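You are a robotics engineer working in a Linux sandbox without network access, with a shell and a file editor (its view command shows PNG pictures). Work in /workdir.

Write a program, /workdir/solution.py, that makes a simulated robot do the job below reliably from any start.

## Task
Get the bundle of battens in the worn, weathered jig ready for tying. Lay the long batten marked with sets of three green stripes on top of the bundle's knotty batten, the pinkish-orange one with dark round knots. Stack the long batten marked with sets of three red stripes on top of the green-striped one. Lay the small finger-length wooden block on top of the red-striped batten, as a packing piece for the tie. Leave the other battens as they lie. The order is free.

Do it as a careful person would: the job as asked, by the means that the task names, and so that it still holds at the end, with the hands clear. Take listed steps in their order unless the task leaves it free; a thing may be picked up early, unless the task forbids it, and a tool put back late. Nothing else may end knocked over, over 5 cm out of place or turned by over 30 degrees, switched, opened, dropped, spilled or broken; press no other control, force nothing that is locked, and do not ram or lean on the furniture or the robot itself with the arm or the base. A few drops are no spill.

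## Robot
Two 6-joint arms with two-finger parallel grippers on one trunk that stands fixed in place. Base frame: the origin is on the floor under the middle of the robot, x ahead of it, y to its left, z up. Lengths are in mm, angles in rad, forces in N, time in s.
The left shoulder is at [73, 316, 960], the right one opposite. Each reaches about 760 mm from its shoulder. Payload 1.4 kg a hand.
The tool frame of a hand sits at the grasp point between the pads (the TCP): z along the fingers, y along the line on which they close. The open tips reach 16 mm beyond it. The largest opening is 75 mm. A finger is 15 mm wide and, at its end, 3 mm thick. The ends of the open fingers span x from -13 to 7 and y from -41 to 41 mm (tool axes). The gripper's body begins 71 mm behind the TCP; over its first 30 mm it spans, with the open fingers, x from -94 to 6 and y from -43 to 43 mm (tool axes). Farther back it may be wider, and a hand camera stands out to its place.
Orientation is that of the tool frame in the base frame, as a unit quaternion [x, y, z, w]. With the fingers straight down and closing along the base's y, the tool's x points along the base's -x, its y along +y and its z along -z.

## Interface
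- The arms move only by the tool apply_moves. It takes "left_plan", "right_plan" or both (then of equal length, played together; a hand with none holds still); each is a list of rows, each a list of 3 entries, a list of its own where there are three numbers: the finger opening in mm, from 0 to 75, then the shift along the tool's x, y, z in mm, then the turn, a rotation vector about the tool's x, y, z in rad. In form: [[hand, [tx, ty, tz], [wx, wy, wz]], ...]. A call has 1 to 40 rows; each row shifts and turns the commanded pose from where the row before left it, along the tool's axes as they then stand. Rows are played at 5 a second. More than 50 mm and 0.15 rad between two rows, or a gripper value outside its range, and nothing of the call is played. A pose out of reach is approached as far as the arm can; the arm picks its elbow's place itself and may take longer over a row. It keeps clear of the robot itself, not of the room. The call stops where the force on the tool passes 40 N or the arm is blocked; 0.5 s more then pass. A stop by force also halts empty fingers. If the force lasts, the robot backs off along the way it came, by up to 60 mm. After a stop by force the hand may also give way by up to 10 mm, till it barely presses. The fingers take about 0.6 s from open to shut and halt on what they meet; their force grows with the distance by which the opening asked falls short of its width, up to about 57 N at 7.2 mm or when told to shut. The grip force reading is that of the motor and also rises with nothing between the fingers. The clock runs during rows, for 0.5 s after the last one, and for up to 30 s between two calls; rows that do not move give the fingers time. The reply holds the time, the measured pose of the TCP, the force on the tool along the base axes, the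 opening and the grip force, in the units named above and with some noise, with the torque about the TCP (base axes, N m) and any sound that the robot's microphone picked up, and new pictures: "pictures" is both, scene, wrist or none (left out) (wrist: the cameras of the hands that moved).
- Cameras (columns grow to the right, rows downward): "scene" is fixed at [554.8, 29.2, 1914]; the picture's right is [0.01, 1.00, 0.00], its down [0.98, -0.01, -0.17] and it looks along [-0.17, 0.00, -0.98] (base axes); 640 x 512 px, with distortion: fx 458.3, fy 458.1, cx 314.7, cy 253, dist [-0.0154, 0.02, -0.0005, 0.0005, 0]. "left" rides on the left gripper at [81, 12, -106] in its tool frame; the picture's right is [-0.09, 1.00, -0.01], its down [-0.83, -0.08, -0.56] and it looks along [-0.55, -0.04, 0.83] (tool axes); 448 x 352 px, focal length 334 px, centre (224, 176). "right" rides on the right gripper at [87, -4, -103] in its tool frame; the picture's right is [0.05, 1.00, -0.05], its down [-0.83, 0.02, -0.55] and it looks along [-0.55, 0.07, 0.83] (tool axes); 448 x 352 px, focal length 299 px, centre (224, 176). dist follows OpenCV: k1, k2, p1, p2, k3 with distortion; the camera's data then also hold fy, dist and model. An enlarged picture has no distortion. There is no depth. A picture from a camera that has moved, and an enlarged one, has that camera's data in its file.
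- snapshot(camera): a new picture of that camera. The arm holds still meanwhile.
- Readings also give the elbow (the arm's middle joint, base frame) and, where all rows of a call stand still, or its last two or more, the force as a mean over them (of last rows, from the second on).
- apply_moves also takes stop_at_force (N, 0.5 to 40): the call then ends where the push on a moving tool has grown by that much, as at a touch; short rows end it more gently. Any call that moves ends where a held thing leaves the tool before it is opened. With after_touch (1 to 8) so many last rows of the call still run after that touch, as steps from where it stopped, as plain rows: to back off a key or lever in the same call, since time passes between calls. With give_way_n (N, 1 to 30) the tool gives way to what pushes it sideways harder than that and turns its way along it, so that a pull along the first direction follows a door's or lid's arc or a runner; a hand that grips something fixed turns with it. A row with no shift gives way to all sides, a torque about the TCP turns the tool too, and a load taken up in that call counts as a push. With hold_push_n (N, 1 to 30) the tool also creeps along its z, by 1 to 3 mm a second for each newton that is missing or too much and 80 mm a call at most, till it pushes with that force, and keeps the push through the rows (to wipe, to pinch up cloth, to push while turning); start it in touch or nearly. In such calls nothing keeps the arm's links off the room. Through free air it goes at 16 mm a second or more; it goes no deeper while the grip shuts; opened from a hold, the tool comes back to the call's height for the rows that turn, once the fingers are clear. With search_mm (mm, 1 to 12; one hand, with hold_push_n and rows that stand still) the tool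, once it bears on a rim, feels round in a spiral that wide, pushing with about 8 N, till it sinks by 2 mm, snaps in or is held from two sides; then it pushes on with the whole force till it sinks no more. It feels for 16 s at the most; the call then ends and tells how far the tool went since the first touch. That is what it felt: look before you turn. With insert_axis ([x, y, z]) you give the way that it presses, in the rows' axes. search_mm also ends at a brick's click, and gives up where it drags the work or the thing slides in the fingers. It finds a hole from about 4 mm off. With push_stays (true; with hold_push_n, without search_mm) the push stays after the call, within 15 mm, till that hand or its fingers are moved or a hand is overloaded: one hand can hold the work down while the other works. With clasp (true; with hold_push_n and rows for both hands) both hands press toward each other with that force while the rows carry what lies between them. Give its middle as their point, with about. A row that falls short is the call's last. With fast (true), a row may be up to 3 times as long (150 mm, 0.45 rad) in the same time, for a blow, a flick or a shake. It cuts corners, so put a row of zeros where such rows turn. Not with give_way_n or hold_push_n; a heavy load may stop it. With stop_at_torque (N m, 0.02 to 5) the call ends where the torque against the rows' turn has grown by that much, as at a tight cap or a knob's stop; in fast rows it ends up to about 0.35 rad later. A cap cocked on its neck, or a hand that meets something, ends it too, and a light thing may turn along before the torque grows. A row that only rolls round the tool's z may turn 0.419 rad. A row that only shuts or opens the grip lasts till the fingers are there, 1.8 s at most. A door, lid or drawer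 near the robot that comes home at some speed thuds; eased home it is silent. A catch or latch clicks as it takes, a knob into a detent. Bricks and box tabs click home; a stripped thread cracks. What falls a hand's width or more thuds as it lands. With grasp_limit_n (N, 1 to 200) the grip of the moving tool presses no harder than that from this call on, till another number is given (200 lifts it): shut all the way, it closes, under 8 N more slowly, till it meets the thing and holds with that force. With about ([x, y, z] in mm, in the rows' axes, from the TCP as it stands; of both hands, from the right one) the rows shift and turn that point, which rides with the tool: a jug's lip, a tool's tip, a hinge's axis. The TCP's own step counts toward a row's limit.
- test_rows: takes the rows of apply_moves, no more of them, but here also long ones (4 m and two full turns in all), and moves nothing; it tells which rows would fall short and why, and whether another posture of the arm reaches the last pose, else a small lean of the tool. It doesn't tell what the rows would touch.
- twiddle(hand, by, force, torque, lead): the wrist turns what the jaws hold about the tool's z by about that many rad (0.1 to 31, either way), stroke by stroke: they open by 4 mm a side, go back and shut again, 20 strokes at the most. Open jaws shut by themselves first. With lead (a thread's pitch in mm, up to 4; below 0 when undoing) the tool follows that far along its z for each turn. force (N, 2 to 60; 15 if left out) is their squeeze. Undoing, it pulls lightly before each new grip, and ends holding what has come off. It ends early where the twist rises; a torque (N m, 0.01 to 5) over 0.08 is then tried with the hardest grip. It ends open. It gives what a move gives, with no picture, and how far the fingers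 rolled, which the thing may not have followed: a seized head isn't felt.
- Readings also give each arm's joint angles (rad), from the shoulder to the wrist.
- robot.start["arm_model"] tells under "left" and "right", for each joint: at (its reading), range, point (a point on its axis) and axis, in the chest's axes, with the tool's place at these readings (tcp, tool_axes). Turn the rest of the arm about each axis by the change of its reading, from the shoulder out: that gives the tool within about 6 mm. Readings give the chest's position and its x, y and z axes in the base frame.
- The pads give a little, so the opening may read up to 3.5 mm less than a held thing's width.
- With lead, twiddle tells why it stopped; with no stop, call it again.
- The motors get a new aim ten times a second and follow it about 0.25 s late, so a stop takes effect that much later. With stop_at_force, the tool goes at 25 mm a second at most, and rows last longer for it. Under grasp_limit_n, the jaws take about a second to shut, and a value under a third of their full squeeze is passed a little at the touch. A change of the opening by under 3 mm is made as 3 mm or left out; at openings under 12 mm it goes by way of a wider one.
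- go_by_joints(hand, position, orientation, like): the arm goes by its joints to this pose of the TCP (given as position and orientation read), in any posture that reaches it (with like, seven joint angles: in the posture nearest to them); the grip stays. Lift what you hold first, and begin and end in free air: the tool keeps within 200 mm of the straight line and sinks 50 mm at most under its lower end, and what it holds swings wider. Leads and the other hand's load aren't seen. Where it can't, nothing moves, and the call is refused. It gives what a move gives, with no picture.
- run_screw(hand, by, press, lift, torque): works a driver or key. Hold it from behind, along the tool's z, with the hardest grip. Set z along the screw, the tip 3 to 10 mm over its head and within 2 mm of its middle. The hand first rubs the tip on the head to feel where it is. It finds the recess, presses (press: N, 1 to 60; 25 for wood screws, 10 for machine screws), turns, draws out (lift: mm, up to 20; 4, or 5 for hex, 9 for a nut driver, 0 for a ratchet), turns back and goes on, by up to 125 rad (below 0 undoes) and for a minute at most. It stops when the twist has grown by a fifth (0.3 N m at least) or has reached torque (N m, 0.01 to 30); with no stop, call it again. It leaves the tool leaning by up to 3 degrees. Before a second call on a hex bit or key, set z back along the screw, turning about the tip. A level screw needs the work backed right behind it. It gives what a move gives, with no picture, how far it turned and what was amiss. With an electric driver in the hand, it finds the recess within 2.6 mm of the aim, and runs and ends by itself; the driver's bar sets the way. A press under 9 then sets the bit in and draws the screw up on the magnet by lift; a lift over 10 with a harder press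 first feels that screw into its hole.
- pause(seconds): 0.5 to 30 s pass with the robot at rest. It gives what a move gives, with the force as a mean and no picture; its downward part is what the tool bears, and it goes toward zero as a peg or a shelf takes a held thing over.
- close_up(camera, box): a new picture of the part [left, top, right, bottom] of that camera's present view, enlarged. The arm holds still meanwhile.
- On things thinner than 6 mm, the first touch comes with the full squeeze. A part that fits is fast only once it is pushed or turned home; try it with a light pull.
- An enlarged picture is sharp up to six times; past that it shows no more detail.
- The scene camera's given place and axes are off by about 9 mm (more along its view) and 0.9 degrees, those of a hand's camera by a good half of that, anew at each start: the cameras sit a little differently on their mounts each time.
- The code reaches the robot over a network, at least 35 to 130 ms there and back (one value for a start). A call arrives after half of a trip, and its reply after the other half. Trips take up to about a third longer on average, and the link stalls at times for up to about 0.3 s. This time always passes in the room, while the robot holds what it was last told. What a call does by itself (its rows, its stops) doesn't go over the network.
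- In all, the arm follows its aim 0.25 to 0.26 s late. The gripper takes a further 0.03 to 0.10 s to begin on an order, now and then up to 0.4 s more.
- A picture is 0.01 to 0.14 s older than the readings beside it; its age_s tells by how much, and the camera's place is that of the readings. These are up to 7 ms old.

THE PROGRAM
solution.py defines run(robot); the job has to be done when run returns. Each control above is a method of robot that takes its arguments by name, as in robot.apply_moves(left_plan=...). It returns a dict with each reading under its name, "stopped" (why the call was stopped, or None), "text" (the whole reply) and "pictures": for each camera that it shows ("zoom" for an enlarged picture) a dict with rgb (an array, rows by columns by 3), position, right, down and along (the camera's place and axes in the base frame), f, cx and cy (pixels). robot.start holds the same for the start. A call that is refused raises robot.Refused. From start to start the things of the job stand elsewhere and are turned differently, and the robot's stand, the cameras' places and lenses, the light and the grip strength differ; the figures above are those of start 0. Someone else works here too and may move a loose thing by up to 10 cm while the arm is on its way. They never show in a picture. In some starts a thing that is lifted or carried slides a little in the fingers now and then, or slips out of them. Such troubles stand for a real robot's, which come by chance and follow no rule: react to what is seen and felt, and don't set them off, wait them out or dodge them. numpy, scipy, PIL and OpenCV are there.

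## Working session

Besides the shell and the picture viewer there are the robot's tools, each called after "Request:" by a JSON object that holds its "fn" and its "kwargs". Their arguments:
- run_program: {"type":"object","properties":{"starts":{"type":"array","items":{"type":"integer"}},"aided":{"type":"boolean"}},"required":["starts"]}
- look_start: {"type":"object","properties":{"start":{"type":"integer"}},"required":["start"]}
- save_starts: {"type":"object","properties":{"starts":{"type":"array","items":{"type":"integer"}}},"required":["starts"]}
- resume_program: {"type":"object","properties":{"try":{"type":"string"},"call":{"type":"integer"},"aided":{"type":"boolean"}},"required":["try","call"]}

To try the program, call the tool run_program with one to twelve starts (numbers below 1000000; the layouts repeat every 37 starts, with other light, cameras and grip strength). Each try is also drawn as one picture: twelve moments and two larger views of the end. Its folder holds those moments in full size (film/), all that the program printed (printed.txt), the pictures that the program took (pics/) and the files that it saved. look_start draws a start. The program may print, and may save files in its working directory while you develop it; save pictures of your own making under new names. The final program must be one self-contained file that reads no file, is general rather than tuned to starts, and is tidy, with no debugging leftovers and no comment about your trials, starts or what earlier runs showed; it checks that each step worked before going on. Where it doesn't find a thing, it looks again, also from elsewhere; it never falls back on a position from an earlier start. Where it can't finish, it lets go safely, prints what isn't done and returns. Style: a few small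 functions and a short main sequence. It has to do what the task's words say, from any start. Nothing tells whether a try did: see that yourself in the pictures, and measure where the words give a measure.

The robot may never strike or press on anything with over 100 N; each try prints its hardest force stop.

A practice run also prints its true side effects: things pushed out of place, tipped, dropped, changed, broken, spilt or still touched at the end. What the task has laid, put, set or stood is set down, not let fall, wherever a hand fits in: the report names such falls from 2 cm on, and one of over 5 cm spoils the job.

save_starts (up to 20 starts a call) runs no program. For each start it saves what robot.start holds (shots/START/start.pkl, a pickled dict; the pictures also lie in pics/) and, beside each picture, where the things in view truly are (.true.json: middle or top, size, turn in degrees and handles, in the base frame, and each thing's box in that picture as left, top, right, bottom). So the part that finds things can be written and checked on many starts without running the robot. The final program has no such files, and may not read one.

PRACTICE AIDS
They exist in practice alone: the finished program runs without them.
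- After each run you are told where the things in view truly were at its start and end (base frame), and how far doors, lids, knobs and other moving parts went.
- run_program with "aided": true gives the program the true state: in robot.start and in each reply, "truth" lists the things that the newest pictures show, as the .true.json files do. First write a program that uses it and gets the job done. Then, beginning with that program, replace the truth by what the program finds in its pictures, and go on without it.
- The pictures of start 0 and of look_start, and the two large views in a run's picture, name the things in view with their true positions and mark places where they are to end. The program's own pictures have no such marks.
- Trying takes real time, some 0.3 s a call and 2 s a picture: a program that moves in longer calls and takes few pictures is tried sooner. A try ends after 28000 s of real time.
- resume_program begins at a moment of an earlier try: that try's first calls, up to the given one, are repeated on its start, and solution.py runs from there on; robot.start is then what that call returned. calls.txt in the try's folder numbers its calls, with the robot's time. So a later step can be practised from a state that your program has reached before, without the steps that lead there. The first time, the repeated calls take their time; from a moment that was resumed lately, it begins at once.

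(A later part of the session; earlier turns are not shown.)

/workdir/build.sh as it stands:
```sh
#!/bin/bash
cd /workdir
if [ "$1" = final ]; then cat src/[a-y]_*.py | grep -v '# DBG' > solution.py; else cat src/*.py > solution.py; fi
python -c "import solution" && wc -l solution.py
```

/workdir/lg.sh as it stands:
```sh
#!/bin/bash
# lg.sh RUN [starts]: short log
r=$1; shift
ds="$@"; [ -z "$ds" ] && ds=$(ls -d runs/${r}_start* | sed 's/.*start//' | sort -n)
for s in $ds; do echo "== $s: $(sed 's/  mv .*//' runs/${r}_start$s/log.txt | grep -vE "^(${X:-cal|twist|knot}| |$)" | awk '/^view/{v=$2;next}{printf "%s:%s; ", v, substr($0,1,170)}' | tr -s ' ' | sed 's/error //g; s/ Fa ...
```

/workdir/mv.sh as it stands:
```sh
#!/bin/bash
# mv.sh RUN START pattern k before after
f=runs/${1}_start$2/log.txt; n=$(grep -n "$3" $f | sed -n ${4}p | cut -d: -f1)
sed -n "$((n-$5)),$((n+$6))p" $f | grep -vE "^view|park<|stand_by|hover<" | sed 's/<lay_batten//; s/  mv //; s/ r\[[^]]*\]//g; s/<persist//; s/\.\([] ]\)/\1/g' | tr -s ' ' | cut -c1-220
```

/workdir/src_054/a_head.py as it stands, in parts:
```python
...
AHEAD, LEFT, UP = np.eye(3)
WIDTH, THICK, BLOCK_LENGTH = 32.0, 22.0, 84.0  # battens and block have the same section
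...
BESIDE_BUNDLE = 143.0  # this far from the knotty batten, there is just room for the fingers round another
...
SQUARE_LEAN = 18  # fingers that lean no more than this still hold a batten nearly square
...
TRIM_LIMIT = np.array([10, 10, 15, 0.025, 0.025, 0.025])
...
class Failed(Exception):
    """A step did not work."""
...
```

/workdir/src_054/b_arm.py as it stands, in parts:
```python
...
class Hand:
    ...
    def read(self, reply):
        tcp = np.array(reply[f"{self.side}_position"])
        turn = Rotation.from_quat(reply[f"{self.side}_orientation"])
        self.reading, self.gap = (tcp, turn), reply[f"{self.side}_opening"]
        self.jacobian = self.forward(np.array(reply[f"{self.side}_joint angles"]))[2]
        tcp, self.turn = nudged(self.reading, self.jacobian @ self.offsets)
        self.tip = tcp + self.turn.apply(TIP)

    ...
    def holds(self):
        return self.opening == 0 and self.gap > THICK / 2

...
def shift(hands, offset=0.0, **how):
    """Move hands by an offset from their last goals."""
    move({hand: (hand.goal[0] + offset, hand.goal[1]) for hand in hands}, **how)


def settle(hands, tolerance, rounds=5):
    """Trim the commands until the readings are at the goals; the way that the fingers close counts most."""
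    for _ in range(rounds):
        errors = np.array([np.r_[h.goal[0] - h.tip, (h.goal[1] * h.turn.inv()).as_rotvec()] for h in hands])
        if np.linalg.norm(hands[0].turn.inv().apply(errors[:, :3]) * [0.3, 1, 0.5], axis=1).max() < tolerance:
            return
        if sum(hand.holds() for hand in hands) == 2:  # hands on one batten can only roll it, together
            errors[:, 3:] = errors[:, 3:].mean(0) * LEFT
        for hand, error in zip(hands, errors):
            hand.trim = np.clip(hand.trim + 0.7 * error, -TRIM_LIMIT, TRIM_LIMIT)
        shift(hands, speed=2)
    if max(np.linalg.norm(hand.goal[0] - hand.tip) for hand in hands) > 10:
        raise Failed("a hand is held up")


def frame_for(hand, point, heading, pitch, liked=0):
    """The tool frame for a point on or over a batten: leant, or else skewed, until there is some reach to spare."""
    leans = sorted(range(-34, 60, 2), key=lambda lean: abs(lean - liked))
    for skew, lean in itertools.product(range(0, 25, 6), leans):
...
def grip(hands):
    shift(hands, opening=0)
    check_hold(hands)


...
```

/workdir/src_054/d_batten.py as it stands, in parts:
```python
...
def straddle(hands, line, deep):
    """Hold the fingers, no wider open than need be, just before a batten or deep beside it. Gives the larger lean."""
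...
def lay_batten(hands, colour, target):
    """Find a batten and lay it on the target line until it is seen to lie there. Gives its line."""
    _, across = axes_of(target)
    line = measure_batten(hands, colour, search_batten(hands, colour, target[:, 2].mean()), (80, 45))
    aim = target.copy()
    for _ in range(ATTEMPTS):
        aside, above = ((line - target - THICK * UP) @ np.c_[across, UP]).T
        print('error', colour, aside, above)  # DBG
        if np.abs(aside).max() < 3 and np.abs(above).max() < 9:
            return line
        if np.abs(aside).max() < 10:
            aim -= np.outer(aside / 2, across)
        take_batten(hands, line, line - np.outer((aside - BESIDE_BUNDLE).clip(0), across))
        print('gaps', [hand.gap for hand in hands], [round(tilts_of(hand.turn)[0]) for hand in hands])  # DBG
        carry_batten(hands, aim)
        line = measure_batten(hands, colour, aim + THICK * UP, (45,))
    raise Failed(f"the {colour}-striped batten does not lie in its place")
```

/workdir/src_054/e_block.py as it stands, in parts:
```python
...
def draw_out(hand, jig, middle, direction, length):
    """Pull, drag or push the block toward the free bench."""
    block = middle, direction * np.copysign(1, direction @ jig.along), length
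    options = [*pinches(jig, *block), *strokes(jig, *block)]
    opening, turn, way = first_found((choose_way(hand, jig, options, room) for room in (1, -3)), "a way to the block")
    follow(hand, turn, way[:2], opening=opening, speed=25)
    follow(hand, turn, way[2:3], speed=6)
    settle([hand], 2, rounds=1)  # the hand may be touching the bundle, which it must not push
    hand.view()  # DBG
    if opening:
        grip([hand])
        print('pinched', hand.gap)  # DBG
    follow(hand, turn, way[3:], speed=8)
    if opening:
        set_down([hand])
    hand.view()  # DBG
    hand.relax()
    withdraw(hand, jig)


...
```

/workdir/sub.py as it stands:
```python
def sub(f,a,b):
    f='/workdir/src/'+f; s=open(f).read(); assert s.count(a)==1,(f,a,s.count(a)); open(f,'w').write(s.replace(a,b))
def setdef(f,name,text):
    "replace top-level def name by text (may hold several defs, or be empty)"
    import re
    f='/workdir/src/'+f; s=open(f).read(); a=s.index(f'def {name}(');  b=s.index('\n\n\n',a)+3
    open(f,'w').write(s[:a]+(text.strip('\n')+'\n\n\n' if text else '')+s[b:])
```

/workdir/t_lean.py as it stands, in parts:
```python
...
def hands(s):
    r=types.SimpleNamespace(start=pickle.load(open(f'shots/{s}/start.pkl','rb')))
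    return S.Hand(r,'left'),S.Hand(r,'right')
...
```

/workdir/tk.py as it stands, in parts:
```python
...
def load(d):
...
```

```bash
cd /workdir && cat > ed.py <<'EOF'
from sub import *
setdef('b_arm.py','settle','''
def settle(hands, tolerance, rounds=5):
    """Trim the commands until the readings are at the goals; the way that the fingers close counts most."""
    gains, before = np.full(len(hands), 0.7), 0.0
    for _ in range(rounds):
        errors = np.array([np.r_[h.goal[0] - h.tip, (h.goal[1] * h.turn.inv()).as_rotvec()] for h in hands])
        if np.linalg.norm(hands[0].turn.inv().apply(errors[:, :3]) * [0.3, 1, 0.5], axis=1).max() < tolerance:
            return
        if sum(hand.holds() for hand in hands) == 2:  # hands on one batten can only roll it, together
            errors[:, 3:] = errors[:, 3:].mean(0) * LEFT
        gains[((errors + 0.7 * before) * before).sum(1) < -8] /= 2  # a stretched arm overshoots
        before = errors
        for hand, gain, error in zip(hands, gains, errors):
            hand.trim = np.clip(hand.trim + gain * error, -TRIM_LIMIT, TRIM_LIMIT)
        shift(hands, speed=2)
    if max(np.linalg.norm(hand.goal[0] - hand.tip) for hand in hands) > 10:
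        raise Failed("a hand is held up")
''')
sub('d_batten.py','np.abs(aside).max() < 3 and','np.abs(aside).max() < 3.7 and')
EOF
python ed.py && ./build.sh
```

```text
1032 solution.py
```

Request:
{"fn": "run_program", "kwargs": {"starts": [340,350,352,353,355,356,357,358,362,363,365,366]}}

```text
start 340: the program ran to its end; ended at 351 s after 228 calls; force stops 0; side effects: none; picture: runs/055_start340/film.png
truly, at the start (base frame, mm): green-marked batten middle [491.0, 482.0, 877.0], turned -87.0 degrees; knotty batten middle [423.0, 465.0, 855.0], turned -87.0 degrees; red-marked batten middle [551.0, 477.0, 833.0], turned -87.0 degrees; short batten end middle [516.0, -461.0, 773.0], turned 141.0 degrees; wooden batten middle [423.0, 469.0, 833.0], turned -87.0 degrees; wooden batten middle [456.0, 471.0, 855.0], turned -87.0 degrees; wooden batten middle [456.0, 467.0, 833.0], turned -87.0 degrees; wooden batten middle [488.0, 484.0, 855.0], turned -87.0 degrees; wooden batten middle [489.0, 465.0, 833.0], turned -87.0 degrees
truly, at the end (base frame, mm): green-marked batten middle [424.0, 482.0, 877.0], turned -88.0 degrees; knotty batten middle [423.0, 465.0, 855.0], turned -87.0 degrees; red-marked batten middle [425.0, 481.0, 899.0], turned -88.0 degrees; short batten end middle [428.0, 479.0, 921.0], turned 94.0 degrees; wooden batten middle [423.0, 469.0, 833.0], turned -87.0 degrees; wooden batten middle [455.0, 471.0, 855.0], turned -87.0 degrees; wooden batten middle [456.0, 467.0, 833.0], turned -87.0 degrees; wooden batten middle [486.0, 483.0, 855.0], turned -87.0 degrees; wooden batten middle [489.0, 465.0, 833.0], turned -87.0 degrees

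start 350: the program ran to its end; ended at 344 s after 228 calls; force stops 0; side effects: none; picture: runs/055_start350/film.png
truly, at the start (base frame, mm): green-marked batten middle [518.0, 443.0, 886.0], turned -92.0 degrees; knotty batten middle [449.0, 433.0, 864.0], turned -93.0 degrees; red-marked batten middle [578.0, 432.0, 842.0], turned -92.0 degrees; short batten end middle [511.0, -320.0, 782.0], turned 91.0 degrees; wooden batten middle [449.0, 437.0, 842.0], turned -93.0 degrees; wooden batten middle [482.0, 435.0, 864.0], turned -93.0 degrees; wooden batten middle [482.0, 432.0, 842.0], turned -93.0 degrees; wooden batten middle [515.0, 445.0, 864.0], turned -93.0 degrees; wooden batten middle [514.0, 426.0, 842.0], turned -93.0 degrees
truly, at the end (base frame, mm): green-marked batten middle [450.0, 446.0, 886.0], turned -93.0 degrees; knotty batten middle [449.0, 433.0, 864.0], turned -93.0 degrees; red-marked batten middle [449.0, 444.0, 908.0], turned -93.0 degrees; short batten end middle [448.0, 448.0, 930.0], turned -93.0 degrees; wooden batten middle [482.0, 435.0, 864.0], turned -93.0 degrees; wooden batten middle [482.0, 432.0, 842.0], turned -93.0 degrees; wooden batten middle [515.0, 445.0, 864.0], turned -93.0 degrees; wooden batten middle [514.0, 426.0, 842.0], turned -93.0 degrees

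start 352: the program ran to its end; ended at 331 s after 230 calls; force stops 0; side effects: none; picture: runs/055_start352/film.png
truly, at the start (base frame, mm): green-marked batten middle [429.0, 463.0, 877.0], turned -83.0 degrees; knotty batten middle [363.0, 442.0, 855.0], turned -84.0 degrees; red-marked batten middle [490.0, 461.0, 833.0], turned -83.0 degrees; short batten end middle [471.0, -318.0, 773.0], turned -3.0 degrees; wooden batten middle [395.0, 449.0, 855.0], turned -84.0 degrees; wooden batten middle [362.0, 446.0, 833.0], turned -84.0 degrees; wooden batten middle [395.0, 446.0, 833.0], turned -84.0 degrees; wooden batten middle [426.0, 464.0, 855.0], turned -84.0 degrees; wooden batten middle [428.0, 446.0, 833.0], turned -84.0 degrees
truly, at the end (base frame, mm): green-marked batten middle [364.0, 454.0, 877.0], turned -85.0 degrees; knotty batten middle [363.0, 442.0, 855.0], turned -84.0 degrees; red-marked batten middle [364.0, 450.0, 899.0], turned -85.0 degrees; short batten end middle [362.0, 446.0, 921.0], turned -86.0 degrees; wooden batten middle [362.0, 446.0, 833.0], turned -84.0 degrees; wooden batten middle [395.0, 449.0, 855.0], turned -84.0 degrees; wooden batten middle [395.0, 446.0, 833.0], turned -84.0 degrees; wooden batten middle [426.0, 464.0, 855.0], turned -84.0 degrees; wooden batten middle [428.0, 446.0, 833.0], turned -84.0 degrees

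start 353: the program ran to its end; ended at 349 s after 225 calls; force stops 0; side effects: none; picture: runs/055_start353/film.png
truly, at the start (base frame, mm): green-marked batten middle [476.0, 456.0, 891.0], turned -86.0 degrees; knotty batten middle [409.0, 439.0, 869.0], turned -87.0 degrees; red-marked batten middle [537.0, 451.0, 847.0], turned -86.0 degrees; short batten end middle [473.0, -396.0, 787.0], turned 70.0 degrees; wooden batten middle [408.0, 443.0, 847.0], turned -87.0 degrees; wooden batten middle [441.0, 444.0, 869.0], turned -87.0 degrees; wooden batten middle [441.0, 441.0, 847.0], turned -87.0 degrees; wooden batten middle [473.0, 457.0, 869.0], turned -87.0 degrees; wooden batten middle [474.0, 439.0, 847.0], turned -87.0 degrees
truly, at the end (base frame, mm): green-marked batten middle [409.0, 454.0, 891.0], turned -87.0 degrees; knotty batten middle [409.0, 439.0, 869.0], turned -87.0 degrees; red-marked batten middle [409.0, 452.0, 913.0], turned -87.0 degrees; short batten end middle [407.0, 453.0, 935.0], turned 93.0 degrees; wooden batten middle [408.0, 443.0, 847.0], turned -87.0 degrees; wooden batten middle [441.0, 444.0, 869.0], turned -87.0 degrees; wooden batten middle [441.0, 441.0, 847.0], turned -87.0 degrees; wooden batten middle [472.0, 457.0, 869.0], turned -87.0 degrees; wooden batten middle [474.0, 439.0, 847.0], turned -87.0 degrees

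start 355: the program ran to its end; ended at 393 s after 246 calls; force stops 0; side effects: none; picture: runs/055_start355/film.png
truly, at the start (base frame, mm): green-marked batten middle [550.0, 382.0, 882.0], turned -91.0 degrees; knotty batten middle [482.0, 370.0, 860.0], turned -92.0 degrees; red-marked batten middle [622.0, 292.0, 838.0], turned -91.0 degrees; short batten end middle [427.0, -240.0, 778.0], turned 96.0 degrees; wooden batten middle [482.0, 374.0, 838.0], turned -92.0 degrees; wooden batten middle [515.0, 373.0, 860.0], turned -92.0 degrees; wooden batten middle [548.0, 383.0, 860.0], turned -92.0 degrees; wooden batten middle [547.0, 365.0, 838.0], turned -92.0 degrees
truly, at the end (base frame, mm): green-marked batten middle [484.0, 386.0, 882.0], turned -92.0 degrees; knotty batten middle [483.0, 370.0, 860.0], turned -92.0 degrees; red-marked batten middle [481.0, 382.0, 904.0], turned -92.0 degrees; short batten end middle [482.0, 384.0, 926.0], turned -92.0 degrees; wooden batten middle [482.0, 374.0, 838.0], turned -92.0 degrees; wooden batten middle [515.0, 373.0, 860.0], turned -92.0 degrees; wooden batten middle [548.0, 383.0, 860.0], turned -92.0 degrees

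start 356: the program ran to its end; ended at 333 s after 217 calls; force stops 0; side effects: none; picture: runs/055_start356/film.png
truly, at the start (base frame, mm): green-marked batten middle [476.0, 453.0, 879.0], turned -90.0 degrees; knotty batten middle [407.0, 439.0, 857.0], turned -90.0 degrees; red-marked batten middle [536.0, 445.0, 835.0], turned -90.0 degrees; short batten end middle [640.0, -441.0, 775.0], turned -167.0 degrees; wooden batten middle [407.0, 443.0, 835.0], turned -90.0 degrees; wooden batten middle [440.0, 443.0, 857.0], turned -90.0 degrees; wooden batten middle [440.0, 440.0, 835.0], turned -90.0 degrees; wooden batten middle [473.0, 454.0, 857.0], turned -90.0 degrees; wooden batten middle [473.0, 436.0, 835.0], turned -90.0 degrees
truly, at the end (base frame, mm): green-marked batten middle [407.0, 453.0, 879.0], turned -90.0 degrees; knotty batten middle [407.0, 439.0, 857.0], turned -90.0 degrees; red-marked batten middle [406.0, 451.0, 901.0], turned -90.0 degrees; short batten end middle [405.0, 459.0, 923.0], turned 90.0 degrees; wooden batten middle [407.0, 443.0, 835.0], turned -90.0 degrees; wooden batten middle [440.0, 443.0, 857.0], turned -90.0 degrees; wooden batten middle [440.0, 440.0, 835.0], turned -90.0 degrees; wooden batten middle [473.0, 454.0, 857.0], turned -90.0 degrees; wooden batten middle [473.0, 436.0, 835.0], turned -90.0 degrees

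start 357: the program ran to its end; ended at 304 s after 209 calls; force stops 0; side effects: none; picture: runs/055_start357/film.png
truly, at the start (base frame, mm): green-marked batten middle [482.0, 394.0, 881.0], turned -93.0 degrees; knotty batten middle [413.0, 385.0, 859.0], turned -94.0 degrees; red-marked batten middle [541.0, 382.0, 837.0], turned -93.0 degrees; short batten end middle [361.0, -654.0, 777.0], turned 123.0 degrees; wooden batten middle [413.0, 389.0, 837.0], turned -94.0 degrees; wooden batten middle [446.0, 387.0, 859.0], turned -94.0 degrees; wooden batten middle [446.0, 383.0, 837.0], turned -94.0 degrees; wooden batten middle [479.0, 396.0, 859.0], turned -94.0 degrees; wooden batten middle [478.0, 377.0, 837.0], turned -94.0 degrees
truly, at the end (base frame, mm): green-marked batten middle [415.0, 399.0, 881.0], turned -94.0 degrees; knotty batten middle [413.0, 385.0, 859.0], turned -94.0 degrees; red-marked batten middle [412.0, 396.0, 903.0], turned -94.0 degrees; short batten end middle [412.0, 398.0, 925.0], turned 87.0 degrees; wooden batten middle [413.0, 389.0, 837.0], turned -94.0 degrees; wooden batten middle [446.0, 387.0, 859.0], turned -94.0 degrees; wooden batten middle [446.0, 383.0, 837.0], turned -94.0 degrees; wooden batten middle [479.0, 396.0, 859.0], turned -94.0 degrees; wooden batten middle [478.0, 377.0, 837.0], turned -94.0 degrees

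start 358: the program ran to its end; ended at 321 s after 221 calls; force stops 0; side effects: none; picture: runs/055_start358/film.png
truly, at the start (base frame, mm): green-marked batten middle [490.0, 360.0, 893.0], turned -96.0 degrees; knotty batten middle [420.0, 354.0, 871.0], turned -96.0 degrees; red-marked batten middle [549.0, 346.0, 849.0], turned -96.0 degrees; short batten end middle [332.0, -556.0, 789.0], turned 29.0 degrees; wooden batten middle [421.0, 358.0, 849.0], turned -96.0 degrees; wooden batten middle [453.0, 354.0, 871.0], turned -96.0 degrees; wooden batten middle [453.0, 351.0, 849.0], turned -96.0 degrees; wooden batten middle [487.0, 362.0, 871.0], turned -96.0 degrees; wooden batten middle [485.0, 343.0, 849.0], turned -96.0 degrees
truly, at the end (base frame, mm): green-marked batten middle [422.0, 367.0, 893.0], turned -96.0 degrees; knotty batten middle [420.0, 354.0, 871.0], turned -96.0 degrees; red-marked batten middle [421.0, 366.0, 915.0], turned -96.0 degrees; short batten end middle [422.0, 363.0, 937.0], turned 85.0 degrees; wooden batten middle [421.0, 358.0, 849.0], turned -96.0 degrees; wooden batten middle [453.0, 354.0, 871.0], turned -96.0 degrees; wooden batten middle [453.0, 351.0, 849.0], turned -96.0 degrees; wooden batten middle [487.0, 362.0, 871.0], turned -96.0 degrees; wooden batten middle [485.0, 343.0, 849.0], turned -96.0 degrees

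start 362: the program ran to its end; ended at 467 s after 313 calls; force stops 0; side effects: none; picture: runs/055_start362/film.png
truly, at the start (base frame, mm): green-marked batten middle [603.0, 353.0, 881.0], turned -92.0 degrees; knotty batten middle [534.0, 343.0, 859.0], turned -93.0 degrees; red-marked batten middle [663.0, 342.0, 837.0], turned -92.0 degrees; short batten end middle [604.0, -336.0, 777.0], turned -129.0 degrees; wooden batten middle [534.0, 347.0, 837.0], turned -93.0 degrees; wooden batten middle [567.0, 345.0, 859.0], turned -93.0 degrees; wooden batten middle [567.0, 342.0, 837.0], turned -93.0 degrees; wooden batten middle [600.0, 355.0, 859.0], turned -93.0 degrees; wooden batten middle [600.0, 336.0, 837.0], turned -93.0 degrees
truly, at the end (base frame, mm): green-marked batten middle [536.0, 356.0, 881.0], turned -93.0 degrees; knotty batten middle [533.0, 343.0, 859.0], turned -93.0 degrees; red-marked batten middle [537.0, 352.0, 903.0], turned -93.0 degrees; short batten end middle [507.0, -171.0, 925.0], turned -94.0 degrees

start 363: the program ran to its end; ended at 339 s after 222 calls; force stops 0; side effects: none; picture: runs/055_start363/film.png
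truly, at the start (base frame, mm): green-marked batten middle [484.0, 408.0, 880.0], turned -90.0 degrees; knotty batten middle [415.0, 395.0, 858.0], turned -90.0 degrees; red-marked batten middle [544.0, 399.0, 836.0], turned -90.0 degrees; short batten end middle [421.0, -376.0, 776.0], turned -154.0 degrees; wooden batten middle [415.0, 399.0, 836.0], turned -90.0 degrees; wooden batten middle [448.0, 398.0, 858.0], turned -90.0 degrees; wooden batten middle [448.0, 395.0, 836.0], turned -90.0 degrees; wooden batten middle [481.0, 409.0, 858.0], turned -90.0 degrees; wooden batten middle [481.0, 391.0, 836.0], turned -90.0 degrees
truly, at the end (base frame, mm): green-marked batten middle [415.0, 408.0, 880.0], turned -90.0 degrees; knotty batten middle [415.0, 395.0, 858.0], turned -90.0 degrees; red-marked batten middle [413.0, 405.0, 902.0], turned -90.0 degrees; short batten end middle [411.0, 408.0, 924.0], turned 89.0 degrees; wooden batten middle [415.0, 399.0, 836.0], turned -90.0 degrees; wooden batten middle [448.0, 398.0, 858.0], turned -90.0 degrees; wooden batten middle [448.0, 395.0, 836.0], turned -90.0 degrees; wooden batten middle [481.0, 409.0, 858.0], turned -90.0 degrees; wooden batten middle [481.0, 391.0, 836.0], turned -90.0 degrees

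start 365: the program ran to its end; ended at 342 s after 233 calls; force stops 0; side effects: none; picture: runs/055_start365/film.png
truly, at the start (base frame, mm): green-marked batten middle [418.0, 493.0, 882.0], turned -84.0 degrees; knotty batten middle [352.0, 473.0, 860.0], turned -85.0 degrees; red-marked batten middle [479.0, 491.0, 838.0], turned -84.0 degrees; short batten end middle [494.0, -320.0, 778.0], turned -60.0 degrees; wooden batten middle [384.0, 480.0, 860.0], turned -85.0 degrees; wooden batten middle [351.0, 477.0, 838.0], turned -85.0 degrees; wooden batten middle [384.0, 477.0, 838.0], turned -85.0 degrees; wooden batten middle [415.0, 494.0, 860.0], turned -85.0 degrees; wooden batten middle [417.0, 476.0, 838.0], turned -85.0 degrees
truly, at the end (base frame, mm): green-marked batten middle [352.0, 488.0, 882.0], turned -85.0 degrees; knotty batten middle [352.0, 473.0, 860.0], turned -85.0 degrees; red-marked batten middle [352.0, 486.0, 904.0], turned -85.0 degrees; short batten end middle [351.0, 489.0, 926.0], turned -83.0 degrees; wooden batten middle [384.0, 480.0, 860.0], turned -85.0 degrees; wooden batten middle [384.0, 477.0, 838.0], turned -85.0 degrees; wooden batten middle [415.0, 494.0, 860.0], turned -85.0 degrees; wooden batten middle [417.0, 476.0, 838.0], turned -85.0 degrees

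start 366: the program ran to its end; ended at 334 s after 225 calls; force stops 0; side effects: none; picture: runs/055_start366/film.png
truly, at the start (base frame, mm): green-marked batten middle [507.0, 407.0, 882.0], turned -89.0 degrees; knotty batten middle [439.0, 393.0, 860.0], turned -89.0 degrees; red-marked batten middle [608.0, 403.0, 838.0], turned -87.0 degrees; short batten end middle [491.0, -417.0, 778.0], turned 121.0 degrees; wooden batten middle [439.0, 397.0, 838.0], turned -89.0 degrees; wooden batten middle [472.0, 397.0, 860.0], turned -89.0 degrees; wooden batten middle [472.0, 393.0, 838.0], turned -89.0 degrees; wooden batten middle [505.0, 409.0, 860.0], turned -89.0 degrees; wooden batten middle [505.0, 390.0, 838.0], turned -89.0 degrees
truly, at the end (base frame, mm): green-marked batten middle [439.0, 404.0, 882.0], turned -89.0 degrees; knotty batten middle [439.0, 393.0, 860.0], turned -89.0 degrees; red-marked batten middle [436.0, 400.0, 904.0], turned -89.0 degrees; short batten end middle [434.0, 398.0, 926.0], turned 88.0 degrees; wooden batten middle [439.0, 397.0, 838.0], turned -89.0 degrees; wooden batten middle [472.0, 397.0, 860.0], turned -89.0 degrees; wooden batten middle [472.0, 393.0, 838.0], turned -89.0 degrees; wooden batten middle [505.0, 409.0, 860.0], turned -89.0 degrees; wooden batten middle [505.0, 390.0, 838.0], turned -89.0 degrees
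```

```bash
cd /workdir && cp -r src src_055; X='cal|knot|gap |way|seat|block|relook|twist' N=600 ./lg.sh 055 | sed 's/[0-9]*:green \[6[^;]*; [0-9]*:gaps[^;]*;//'; ls -d runs/*start325 runs/*start29 runs/*start66 runs/*start103 runs/*start140 2>/dev/null; grep -l "The block lies near" runs/*/log.txt
```

```text
== 340:  39:green [ 0.5 -1.8] [-0.5 1.1]; 45:red [124.9 135.9] [-65.1 -67.8]; 45:gaps [32.0, 32.0] [15, 15]; 47:red [1. 1.4] [-0.3 -0.7]; 
== 350:  39:green [-1.5 -3.5] [0.1 0.2]; 45:red [128. 135.2] [-65.6 -66.5]; 45:gaps [31.9, 32.1] [6, 6]; 47:red [ 0. -0.5] [-0.6 -0.2]; 
== 352:  39:green [ 0.5 -3.4] [0.3 0.5]; 45:red [125.3 133.5] [-66.8 -65.1]; 45:gaps [31.9, 31.9] [8, 8]; 47:red [ 0. -2.] [-0.2 -0.5]; 
== 353:  39:green [-1. -0.3] [0.4 1.5]; 45:red [127.4 134.3] [-67.5 -67.9]; 45:gaps [31.9, 31.9] [12, 12]; 47:red [-0.5 -0.5] [-0.3 -0.4]; 
== 355:  39:green [-1. -2.] [0.1 0.7]; 45:red [140. 144.8] [-65.3 -67.1]; 45:gaps [31.8, 31.8] [12, 12]; 47:red [-2. -3.5] [-0.3 -0.6]; 
== 356:  39:green [-0.5 -1.5] [0.5 0.3]; 45:red [128.6 132.6] [-67.1 -67.1]; 45:gaps [32.0, 32.0] [2, 2]; 47:red [-0.4 -0.5] [-1.1 -0.4]; 
== 357:  39:green [-0. 0.] [0. 0.1]; 45:red [126.7 132.4] [-66.7 -66.6]; 45:gaps [31.9, 31.9] [0, 0]; 47:red [-2.5 -2.5] [-0.8 -0.5]; 
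== 358:  39:green [-1.5 -0.9] [0.3 0.8]; 45:red [128.1 133.1] [-66.2 -66.9]; 45:gaps [31.8, 31.8] [0, 0]; 47:red [-0.5 -0.1] [ 0.1 -0.7]; 
== 362:  39:green [ 1.3 -2. ] [-1.7 0.5]; 45:red [123.8 133.9] [-62.9 -67. ]; 45:lay_batten: a hand is held up; 51:red [125.9 137.4] [-61.4 -66.8]; 51:lay_batten: a hand is held up; 57:red [130. 138.4] [-63.1 -66.8]; 57:lay_batten: a hand is held up; 63:red [135.8 145. ] [-61.3 -67.4]; 63:lay_batten: a hand is held up; 69:red [140.5 144.6] [-63.9 -66.7]; 69:lags 26 [8.1 4.6]; 69:gaps [37.8, 37.3] [27, 19]; 71:red [-0.4 -0.9] [-0.5 -1.1]; 76:pinched 31.3; 84:The block lies near the red-striped batten's end, where the left hand canno
== 363:  39:green [-2.6 -0.9] [0.9 0.8]; 45:red [128.9 131.8] [-66.9 -66.7]; 45:gaps [31.7, 32.0] [2, 2]; 47:red [-1.5 -1. ] [-0.5 -0.7]; 
== 365:  39:green [-0. -1.] [ 0. -0.4]; 45:red [126.6 143.4] [-65.7 -62.6]; 45:lay_batten: a hand is held up; 51:red [127. 142.9] [-66.2 -62.5]; 51:gaps [32.0, 31.8] [3, 4]; 53:red [ 1. -2.5] [-0.4 -0.4]; 
== 366:  39:green [-3.1 -0.4] [0.8 0.8]; 45:red [170.2 183.7] [-68.7 -69.4]; 45:lags 20 [12.9 11.5]; 45:gaps [32.0, 32.0] [16, 16]; 47:red [-1.9 -2. ] [-0.6 -0.5]; 
runs/035_start66
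runs/037_start66
runs/039_start66
runs/047_start325
runs/049_start40/log.txt
runs/051_start40/log.txt
runs/055_start362/log.txt
```

```bash
cd /workdir && ./mv.sh 055 365 "held up" 1 8 0; ./mv.sh 055 362 "held up" 1 6 0 | sed -n '1p;6p'; python - <<'EOF'
import glob,re,numpy as np
# final error of the deep straddle before the grip
for f in sorted(glob.glob('/workdir/runs/05[45]_start*/log.txt')):
    L=open(f).read().split('\n'); out=[]
    for i,l in enumerate(L):
        if 'shift<grip<take_batten' in l:
            e=[np.linalg.norm(np.fromstring(x,sep=' ')) for x in re.findall(r' e\[([^]]*)\]',L[i-1])]
            out.append(round(max(e)))
    print(f.split('/')[-2][-3:],out,end='; ')
EOF
```

```text
error red [126.6 143.4] [-65.7 -62.6]
straddle<take_batten | l [472 493 860] e[1.6 0.8 6.6] t[0 0 0] ln-4 g44.9 | r [520 -43 869] e[ 1.2 -2.4 3.7] t[0 0 0] ln-4 g44.9
shift<settle<take_batten | l [472 493 860] e[0.5 0.4 0.2] t[-1 -1 -5] ln-4 g44.9 | r [520 -43 869] e[ 0.6 -0.4 2.6] t[-1 2 -3] ln-4 g44.9
shift<settle<take_batten | l [472 493 860] e[-1.5 -0.4 -1.7] t[-1 -1 -5] ln-4 g44.9 | r [520 -43 869] e[-1.4 -0.2 -4.6] t[-1 2 -4] ln-4 g44.9
shift<settle<take_batten | l [472 493 860] e[-1.2 -0.2 -1.5] t[-0 -1 -4] ln-4 g44.9 | r [520 -43 869] e[ 2.5 -0.2 2.9] t[-0 2 -1] ln-4 g44.9
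shift<settle<take_batten | l [472 493 860] e[-0.9 -0.2 -0.5] t[ 0 -0 -2] ln-4 g44.9 | r [520 -43 869] e[ 2 -0.1 2 ] t[-2 2 -3] ln-4 g44.9
shift<settle<take_batten | l [472 493 860] e[-0.9 -0.2 -0.5] t[ 1 -0 -2] ln-4 g44.9 | r [520 -43 869] e[-3.6 -0.5 -9.5] t[-3 2 -5] ln-4 g44.9
lay_batten: a hand is held up
straddle<take_batten | l [674 355 832] e[ 3.6 -3.6 18 ] t[-10 -0 -8] ln-22 g49.7 | r [ 642 -178 830] e[ 4 -1.2 7 ] t[-1 2 -7] ln-18 g49.7
shift<settle<take_batten | l [674 355 832] e[ 6.1 -0.6 15.7] t[-10 7 -15] ln-22 g49.7 | r [ 642 -178 830] e[9.1 0.4 4.7] t[-10 2 -15] ln-18 g49.4
338 [3, 4, 3, 2]; 340 [1, 5]; 341 [2, 3]; 342 [2, 2, 3, 2]; 343 [2, 4]; 344 [2, 3]; 345 [1, 1]; 346 [3, 2, 3, 2, 2, 2]; 348 [2, 2]; 391 [3, 4]; 401 [2, 2]; 405 [2, 4]; 340 [2, 6]; 350 [4, 3]; 352 [4, 2]; 353 [4, 2]; 355 [3, 1]; 356 [3, 3]; 357 [2, 1]; 358 [4, 2]; 362 [4, 2]; 363 [1, 2]; 365 [2, 2]; 366 [3, 2]; 
```

```bash
cd /workdir && cat > ed.py <<'EOF'
from sub import *
setdef('b_arm.py','settle','''
def home_in(hands, tolerance, rounds=5):
    """Trim the commands until the readings are at the goals, above all sideways. Gives the distance that is left."""
    gains, before = np.full(len(hands), 0.7), 0.0
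    for _ in range(rounds):
        errors = np.array([np.r_[h.goal[0] - h.tip, (h.goal[1] * h.turn.inv()).as_rotvec()] for h in hands])
        if np.linalg.norm(hands[0].turn.inv().apply(errors[:, :3]) * [0.3, 1, 0.5], axis=1).max() < tolerance:
            break
        if sum(hand.holds() for hand in hands) == 2:  # hands on one batten can only roll it, together
            errors[:, 3:] = errors[:, 3:].mean(0) * LEFT
        gains[((errors + 0.7 * before) * before).sum(1) < -8] /= 2  # a stretched arm overshoots
        before = errors
        for hand, gain, error in zip(hands, gains, errors):
            hand.trim = np.clip(hand.trim + gain * error, -TRIM_LIMIT, TRIM_LIMIT)
        shift(hands, speed=2)
    return max(np.linalg.norm(hand.goal[0] - hand.tip) for hand in hands)


def settle(hands, tolerance):
    if home_in(hands, tolerance) > 8 and home_in(hands, tolerance, rounds=2) > 10:
        raise Failed("a hand is held up")
''')
sub('e_block.py','settle([hand], 2, rounds=1)  # the hand may be touching the bundle, which it must not push','''if home_in([hand], 2, rounds=1) > 10:  # the hand may be touching the bundle, which it must not push
        raise Failed("the way to the block is not free")''')
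setdef('d_batten.py','take_batten','''
def take_batten(hands, line, handier):
    """Grip a batten. Fingers that lack room, or lean so far that they could roll it over, first slide it aside."""
    straddle(hands, line, deep=False)
    settle(hands, 1.5)
    lean = straddle(hands, line, deep=True)
    if home_in(hands, 2) > 7 or lean > SQUARE_LEAN + 1:
        straddle(hands, handier - 10 * UP, deep=True)  # the soft wrists lag and ride up
        lags = np.array([hand.tip - hand.goal[0] for hand in hands]) @ AHEAD
        print('lags', round(lean), lags)  # DBG
        straddle(hands, handier + np.outer(lags + 4, AHEAD), deep=True)
        settle(hands, 2)
    grip(hands)
''')
sub('d_batten.py','line - np.outer((aside - BESIDE_BUNDLE).clip(0), across))','line + np.outer((BESIDE_BUNDLE - aside) * (above < -THICK / 2), across))')
EOF
python ed.py && ./build.sh
```

```text
1037 solution.py
```

Request:
{"fn": "run_program", "kwargs": {"starts": [362,40,365,367,369,370,371,372,373,374]}}

```text
start 362: the program ran to its end; ended at 325 s after 223 calls; force stops 0; side effects: none; picture: runs/056_start362/film.png
truly, at the start (base frame, mm): green-marked batten middle [603.0, 353.0, 881.0], turned -92.0 degrees; knotty batten middle [534.0, 343.0, 859.0], turned -93.0 degrees; red-marked batten middle [663.0, 342.0, 837.0], turned -92.0 degrees; short batten end middle [604.0, -336.0, 777.0], turned -129.0 degrees; wooden batten middle [534.0, 347.0, 837.0], turned -93.0 degrees; wooden batten middle [567.0, 345.0, 859.0], turned -93.0 degrees; wooden batten middle [567.0, 342.0, 837.0], turned -93.0 degrees; wooden batten middle [600.0, 355.0, 859.0], turned -93.0 degrees; wooden batten middle [600.0, 336.0, 837.0], turned -93.0 degrees
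truly, at the end (base frame, mm): green-marked batten middle [534.0, 357.0, 881.0], turned -93.0 degrees; knotty batten middle [534.0, 343.0, 859.0], turned -93.0 degrees; red-marked batten middle [534.0, 352.0, 903.0], turned -92.0 degrees; short batten end middle [511.0, -168.0, 925.0], turned -94.0 degrees

start 40: the program ran to its end; ended at 389 s after 258 calls; force stops 0; side effects: none; picture: runs/056_start40/film.png
truly, at the start (base frame, mm): green-marked batten middle [616.0, 349.0, 886.0], turned -93.0 degrees; knotty batten middle [547.0, 339.0, 864.0], turned -93.0 degrees; red-marked batten middle [685.0, 354.0, 842.0], turned -94.0 degrees; short batten end middle [591.0, -581.0, 782.0], turned -101.0 degrees; wooden batten middle [547.0, 343.0, 842.0], turned -93.0 degrees; wooden batten middle [580.0, 341.0, 864.0], turned -93.0 degrees; wooden batten middle [580.0, 338.0, 842.0], turned -93.0 degrees; wooden batten middle [613.0, 351.0, 864.0], turned -93.0 degrees; wooden batten middle [612.0, 332.0, 842.0], turned -93.0 degrees
truly, at the end (base frame, mm): green-marked batten middle [547.0, 355.0, 886.0], turned -93.0 degrees; knotty batten middle [547.0, 339.0, 864.0], turned -93.0 degrees; red-marked batten middle [548.0, 355.0, 908.0], turned -93.0 degrees; short batten end middle [519.0, -168.0, 930.0], turned 87.0 degrees; wooden batten middle [547.0, 343.0, 842.0], turned -93.0 degrees

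start 365: the program ran to its end; ended at 313 s after 213 calls; force stops 0; side effects: none; picture: runs/056_start365/film.png
truly, at the start (base frame, mm): green-marked batten middle [418.0, 493.0, 882.0], turned -84.0 degrees; knotty batten middle [352.0, 473.0, 860.0], turned -85.0 degrees; red-marked batten middle [479.0, 491.0, 838.0], turned -84.0 degrees; short batten end middle [494.0, -320.0, 778.0], turned -60.0 degrees; wooden batten middle [384.0, 480.0, 860.0], turned -85.0 degrees; wooden batten middle [351.0, 477.0, 838.0], turned -85.0 degrees; wooden batten middle [384.0, 477.0, 838.0], turned -85.0 degrees; wooden batten middle [415.0, 494.0, 860.0], turned -85.0 degrees; wooden batten middle [417.0, 476.0, 838.0], turned -85.0 degrees
truly, at the end (base frame, mm): green-marked batten middle [349.0, 487.0, 882.0], turned -85.0 degrees; knotty batten middle [352.0, 473.0, 860.0], turned -85.0 degrees; red-marked batten middle [351.0, 485.0, 904.0], turned -85.0 degrees; short batten end middle [352.0, 485.0, 926.0], turned -83.0 degrees; wooden batten middle [384.0, 480.0, 860.0], turned -85.0 degrees; wooden batten middle [384.0, 477.0, 838.0], turned -85.0 degrees; wooden batten middle [415.0, 494.0, 860.0], turned -85.0 degrees; wooden batten middle [417.0, 476.0, 838.0], turned -85.0 degrees

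start 367: the program ran to its end; ended at 366 s after 242 calls; force stops 0; side effects: none; picture: runs/056_start367/film.png
truly, at the start (base frame, mm): green-marked batten middle [514.0, 419.0, 885.0], turned -88.0 degrees; knotty batten middle [446.0, 404.0, 863.0], turned -89.0 degrees; red-marked batten middle [607.0, 386.0, 841.0], turned -87.0 degrees; short batten end middle [445.0, -292.0, 781.0], turned -167.0 degrees; wooden batten middle [446.0, 408.0, 841.0], turned -89.0 degrees; wooden batten middle [479.0, 409.0, 863.0], turned -89.0 degrees; wooden batten middle [479.0, 405.0, 841.0], turned -89.0 degrees; wooden batten middle [511.0, 421.0, 863.0], turned -89.0 degrees; wooden batten middle [512.0, 402.0, 841.0], turned -89.0 degrees
truly, at the end (base frame, mm): green-marked batten middle [446.0, 419.0, 885.0], turned -89.0 degrees; knotty batten middle [446.0, 404.0, 863.0], turned -89.0 degrees; red-marked batten middle [446.0, 418.0, 907.0], turned -89.0 degrees; short batten end middle [448.0, 413.0, 929.0], turned 92.0 degrees; wooden batten middle [446.0, 408.0, 841.0], turned -89.0 degrees; wooden batten middle [479.0, 409.0, 863.0], turned -89.0 degrees; wooden batten middle [479.0, 405.0, 841.0], turned -89.0 degrees; wooden batten middle [511.0, 421.0, 863.0], turned -89.0 degrees; wooden batten middle [512.0, 402.0, 841.0], turned -89.0 degrees

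start 369: the program ran to its end; ended at 354 s after 228 calls; force stops 0; side effects: none; picture: runs/056_start369/film.png
truly, at the start (base frame, mm): green-marked batten middle [490.0, 465.0, 880.0], turned -88.0 degrees; knotty batten middle [421.0, 450.0, 858.0], turned -89.0 degrees; red-marked batten middle [550.0, 458.0, 836.0], turned -88.0 degrees; short batten end middle [413.0, -242.0, 776.0], turned 48.0 degrees; wooden batten middle [421.0, 454.0, 836.0], turned -89.0 degrees; wooden batten middle [454.0, 455.0, 858.0], turned -89.0 degrees; wooden batten middle [454.0, 451.0, 836.0], turned -89.0 degrees; wooden batten middle [487.0, 467.0, 858.0], turned -89.0 degrees; wooden batten middle [487.0, 448.0, 836.0], turned -89.0 degrees
truly, at the end (base frame, mm): green-marked batten middle [421.0, 464.0, 880.0], turned -89.0 degrees; knotty batten middle [421.0, 450.0, 858.0], turned -89.0 degrees; red-marked batten middle [419.0, 462.0, 902.0], turned -89.0 degrees; short batten end middle [419.0, 462.0, 924.0], turned -89.0 degrees; wooden batten middle [421.0, 454.0, 836.0], turned -89.0 degrees; wooden batten middle [454.0, 455.0, 858.0], turned -89.0 degrees; wooden batten middle [485.0, 467.0, 858.0], turned -89.0 degrees; wooden batten middle [487.0, 448.0, 836.0], turned -89.0 degrees

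start 370: the program ran to its end; ended at 362 s after 247 calls; force stops 0; side effects: none; picture: runs/056_start370/film.png
truly, at the start (base frame, mm): green-marked batten middle [553.0, 357.0, 883.0], turned -96.0 degrees; knotty batten middle [484.0, 351.0, 861.0], turned -97.0 degrees; red-marked batten middle [612.0, 342.0, 839.0], turned -96.0 degrees; short batten end middle [561.0, -351.0, 779.0], turned 26.0 degrees; wooden batten middle [484.0, 355.0, 839.0], turned -97.0 degrees; wooden batten middle [517.0, 351.0, 861.0], turned -97.0 degrees; wooden batten middle [551.0, 359.0, 861.0], turned -97.0 degrees; wooden batten middle [549.0, 340.0, 839.0], turned -97.0 degrees
truly, at the end (base frame, mm): green-marked batten middle [487.0, 366.0, 883.0], turned -97.0 degrees; knotty batten middle [484.0, 351.0, 861.0], turned -97.0 degrees; red-marked batten middle [485.0, 365.0, 905.0], turned -96.0 degrees; short batten end middle [487.0, 366.0, 927.0], turned -97.0 degrees; wooden batten middle [484.0, 355.0, 839.0], turned -97.0 degrees; wooden batten middle [517.0, 351.0, 861.0], turned -97.0 degrees; wooden batten middle [516.0, 348.0, 839.0], turned -97.0 degrees; wooden batten middle [550.0, 359.0, 861.0], turned -97.0 degrees

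start 371: the program ran to its end; ended at 315 s after 216 calls; force stops 0; side effects: none; picture: runs/056_start371/film.png
truly, at the start (base frame, mm): green-marked batten middle [417.0, 445.0, 890.0], turned -84.0 degrees; knotty batten middle [350.0, 426.0, 868.0], turned -85.0 degrees; red-marked batten middle [477.0, 442.0, 846.0], turned -84.0 degrees; short batten end middle [563.0, -429.0, 786.0], turned 34.0 degrees; wooden batten middle [349.0, 430.0, 846.0], turned -85.0 degrees; wooden batten middle [382.0, 432.0, 868.0], turned -85.0 degrees; wooden batten middle [382.0, 429.0, 846.0], turned -85.0 degrees; wooden batten middle [414.0, 446.0, 868.0], turned -85.0 degrees; wooden batten middle [415.0, 428.0, 846.0], turned -85.0 degrees
truly, at the end (base frame, mm): green-marked batten middle [351.0, 439.0, 890.0], turned -85.0 degrees; knotty batten middle [350.0, 426.0, 868.0], turned -85.0 degrees; red-marked batten middle [349.0, 437.0, 912.0], turned -85.0 degrees; short batten end middle [351.0, 439.0, 934.0], turned -85.0 degrees; wooden batten middle [349.0, 430.0, 846.0], turned -85.0 degrees; wooden batten middle [382.0, 432.0, 868.0], turned -85.0 degrees; wooden batten middle [382.0, 429.0, 846.0], turned -85.0 degrees; wooden batten middle [414.0, 446.0, 868.0], turned -85.0 degrees; wooden batten middle [415.0, 428.0, 846.0], turned -85.0 degrees

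start 372: the program ran to its end; ended at 363 s after 237 calls; force stops 0; side effects: none; picture: runs/056_start372/film.png
truly, at the start (base frame, mm): green-marked batten middle [540.0, 398.0, 879.0], turned -91.0 degrees; knotty batten middle [471.0, 386.0, 857.0], turned -92.0 degrees; red-marked batten middle [600.0, 388.0, 835.0], turned -91.0 degrees; short batten end middle [546.0, -314.0, 775.0], turned 98.0 degrees; wooden batten middle [471.0, 390.0, 835.0], turned -92.0 degrees; wooden batten middle [504.0, 389.0, 857.0], turned -92.0 degrees; wooden batten middle [504.0, 386.0, 835.0], turned -92.0 degrees; wooden batten middle [537.0, 400.0, 857.0], turned -92.0 degrees; wooden batten middle [537.0, 381.0, 835.0], turned -92.0 degrees
truly, at the end (base frame, mm): green-marked batten middle [475.0, 401.0, 879.0], turned -92.0 degrees; knotty batten middle [471.0, 386.0, 857.0], turned -92.0 degrees; red-marked batten middle [474.0, 398.0, 901.0], turned -92.0 degrees; short batten end middle [473.0, 400.0, 923.0], turned -93.0 degrees; wooden batten middle [471.0, 390.0, 835.0], turned -92.0 degrees; wooden batten middle [504.0, 389.0, 857.0], turned -92.0 degrees; wooden batten middle [504.0, 386.0, 835.0], turned -92.0 degrees; wooden batten middle [537.0, 400.0, 857.0], turned -92.0 degrees; wooden batten middle [537.0, 381.0, 835.0], turned -92.0 degrees

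start 373: the program ran to its end; ended at 357 s after 232 calls; force stops 0; side effects: none; picture: runs/056_start373/film.png
truly, at the start (base frame, mm): green-marked batten middle [566.0, 352.0, 876.0], turned -93.0 degrees; knotty batten middle [497.0, 342.0, 854.0], turned -93.0 degrees; red-marked batten middle [635.0, 356.0, 832.0], turned -94.0 degrees; short batten end middle [541.0, -578.0, 772.0], turned -101.0 degrees; wooden batten middle [497.0, 346.0, 832.0], turned -93.0 degrees; wooden batten middle [530.0, 344.0, 854.0], turned -93.0 degrees; wooden batten middle [563.0, 353.0, 854.0], turned -93.0 degrees; wooden batten middle [562.0, 335.0, 832.0], turned -93.0 degrees
truly, at the end (base frame, mm): green-marked batten middle [495.0, 356.0, 876.0], turned -93.0 degrees; knotty batten middle [497.0, 342.0, 854.0], turned -93.0 degrees; red-marked batten middle [495.0, 353.0, 898.0], turned -93.0 degrees; short batten end middle [494.0, 348.0, 920.0], turned -94.0 degrees; wooden batten middle [497.0, 346.0, 832.0], turned -93.0 degrees; wooden batten middle [530.0, 344.0, 854.0], turned -93.0 degrees; wooden batten middle [530.0, 340.0, 832.0], turned -93.0 degrees

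start 374: the program ran to its end; ended at 321 s after 225 calls; force stops 0; side effects: none; picture: runs/056_start374/film.png
truly, at the start (base frame, mm): green-marked batten middle [511.0, 414.0, 892.0], turned -92.0 degrees; knotty batten middle [442.0, 403.0, 870.0], turned -92.0 degrees; red-marked batten middle [570.0, 404.0, 848.0], turned -92.0 degrees; short batten end middle [506.0, -468.0, 788.0], turned -27.0 degrees; wooden batten middle [442.0, 407.0, 848.0], turned -92.0 degrees; wooden batten middle [475.0, 406.0, 870.0], turned -92.0 degrees; wooden batten middle [474.0, 402.0, 848.0], turned -92.0 degrees; wooden batten middle [508.0, 416.0, 870.0], turned -92.0 degrees; wooden batten middle [507.0, 397.0, 848.0], turned -92.0 degrees
truly, at the end (base frame, mm): green-marked batten middle [443.0, 418.0, 892.0], turned -92.0 degrees; knotty batten middle [442.0, 403.0, 870.0], turned -92.0 degrees; red-marked batten middle [440.0, 418.0, 914.0], turned -92.0 degrees; short batten end middle [440.0, 414.0, 936.0], turned -91.0 degrees; wooden batten middle [442.0, 407.0, 848.0], turned -92.0 degrees; wooden batten middle [475.0, 406.0, 870.0], turned -92.0 degrees; wooden batten middle [474.0, 402.0, 848.0], turned -92.0 degrees; wooden batten middle [508.0, 416.0, 870.0], turned -92.0 degrees; wooden batten middle [507.0, 397.0, 848.0], turned -92.0 degrees
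```

```bash
cd /workdir && cp -r src src_056; X='cal|knot|gap |way|seat|block|relook|twist' N=500 ./lg.sh 056 | sed 's/[0-9]*:green \[6[^;]*; [0-9]*:gaps[^;]*;//'; ./build.sh final; awk 'length>120{print FILENAME": "FNR": "length}' solution.py; python -m pyflakes solution.py 2>&1 | head; python - <<'EOF'
import re,ast
s=open('/workdir/solution.py').read()
t=ast.parse(s)
names=set()
for n in ast.walk(t):
    if isinstance(n,(ast.FunctionDef,ast.ClassDef)): names.add(n.name)
    if isinstance(n,ast.Name) and isinstance(n.ctx,ast.Store): names.add(n.id)
print([n for n in names if len(re.findall(r'\b'+n+r'\b',s))<2])
EOF
```

```text
== 40:  39:green [-2.1 -1.5] [0.4 1.4]; 45:red [139.4 130.8] [-66.7 -68.1]; 45:lags 26 [7. 2.7]; 45:lay_batten: a hand is held up; 54:red [148.7 145.3] [-66.7 -67.9]; 54:lags 26 [12.8 6.8]; 54:gaps [38.2, 37.8] [28, 25]; 56:red [-3. -6.] [ 0.1 -0.7]; 56:gaps [31.8, 32.0] [2, 2]; 58:red [0.5 2.5] [-0.1 -0.2]; 67:The block lies near the red-striped batten's end, where the left hand cannot take it on.; 
== 362:  39:green [ 0.1 -0.5] [-3.3 0.5]; 45:red [127.2 132.4] [-61. -66.8]; 45:lags 24 [-1. 3.2]; 45:gaps [38.1, 37.3] [27, 20]; 47:red [1. 0.5] [-0.1 -0.5]; 52:pinched 31.3; 60:The block lies near the red-striped batten's end, where the left hand cannot take it on.; 
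== 365:  39:green [-2. -2.5] [-0.2 -0.1]; 45:red [128.6 140.5] [-66. -64.5]; 45:gaps [31.8, 31.8] [3, 4]; 47:red [ 2.5 -3. ] [-0.2 -0.9]; 
== 367:  39:green [-2. -2.] [-0.4 0.8]; 45:red [160.8 174. ] [-64.2 -68.3]; 45:gaps [31.9, 31.8] [15, 15]; 47:red [0.5 0.5] [-0.3 -0.8]; 
== 369:  39:green [-1. -0.1] [ 0.1 -2.4]; 45:red [128.2 146.6] [-67. -64.]; 45:gaps [31.9, 31.9] [10, 11]; 47:red [-2. -1.] [-0.4 -0.4]; 
== 370:  39:green [-0.6 -4.5] [0.8 0.9]; 39:gaps [31.8, 31.8] [0, 0]; 41:green [-1.3 0.2] [0.6 1.1]; 47:red [129.6 130.1] [-65.4 -68.4]; 47:gaps [31.9, 31.9] [9, 10]; 49:red [-0.5 -2. ] [-0.2 -0.6]; 
== 371:  39:green [-0. 0.5] [0.2 0.1]; 45:red [126.6 130.2] [-67.5 -66.5]; 45:gaps [31.9, 31.9] [2, 2]; 47:red [-1. -2.] [-0.5 -0.2]; 
== 372:  39:green [-3.5 -4. ] [0.2 0.9]; 39:gaps [32.0, 32.0] [0, 0]; 41:green [0.7 0.5] [0.1 1. ]; 47:red [125.7 130.4] [-67.1 -67.2]; 47:gaps [32.0, 32.0] [12, 12]; 49:red [-0.5 -1.5] [-0.4 -0.6]; 
== 373:  39:green [-2. -3.4] [0.2 2.1]; 45:red [138.8 131.8] [-66.1 -69.5]; 45:lags 14 [-1.3 0.7]; 45:gaps [31.8, 32.2] [16, 16]; 45:left hand out of reach, approached as far as the arm can: row 1 (row 1: the arm can't take that pose from this posture; short by 0.0 mm and 0.052 rad); 47:red [-1.5 -3. ] [-1.1 -0.8]; 
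== 374:  39:green [-1.5 -2.5] [-0.2 0.1]; 45:red [128.3 133.3] [-66. -67.]; 45:gaps [31.8, 32.2] [3, 4]; 47:red [-1.5 -1. ] [ 0.1 -0.5]; 
984 solution.py
python3.13: No module named pyflakes
[]
```

```bash
cd /workdir && python - <<'EOF'
import glob,json,collections,numpy as np
D={}
for d in glob.glob('shots/*'):
    s=int(d.split('/')[1])
    for f in glob.glob(d+'/pics/*.true.json'):
        j=json.load(open(f)); j=j if isinstance(j,list) else j.get('things',j)
        for t in (j if isinstance(j,list) else j.values()):
            if isinstance(t,dict) and 'knotty' in str(t.get('name','')): D[s]=t
print(len(D)); k=next(iter(D.values())); print(k)
L=collections.defaultdict(list)
tk=[x for x in k if 'turn' in x][0]
for s,t in D.items(): L[s%37].append((s,*t['middle'][:2],t[tk]))
for l,v in sorted(L.items()):
    a=np.array(v)[:,1:]
    if np.ptp(a,axis=0).max()>5 or abs(a[0,2]+90)>10: print(l,sorted(v))
EOF
```

```text
156
{'name': 'knotty batten', 'centre': [446.0, 404.0, 861.0], 'size': [1314.0, 32.0, 22.0], 'yaw': -89.0, 'tilt': 0, 'foot_top_z': [850.0, 872.0], 'box': [0, 214, 448, 286]}Traceback (most recent call last):
  File "<stdin>", line 11, in <module>
IndexError: list index out of range
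```

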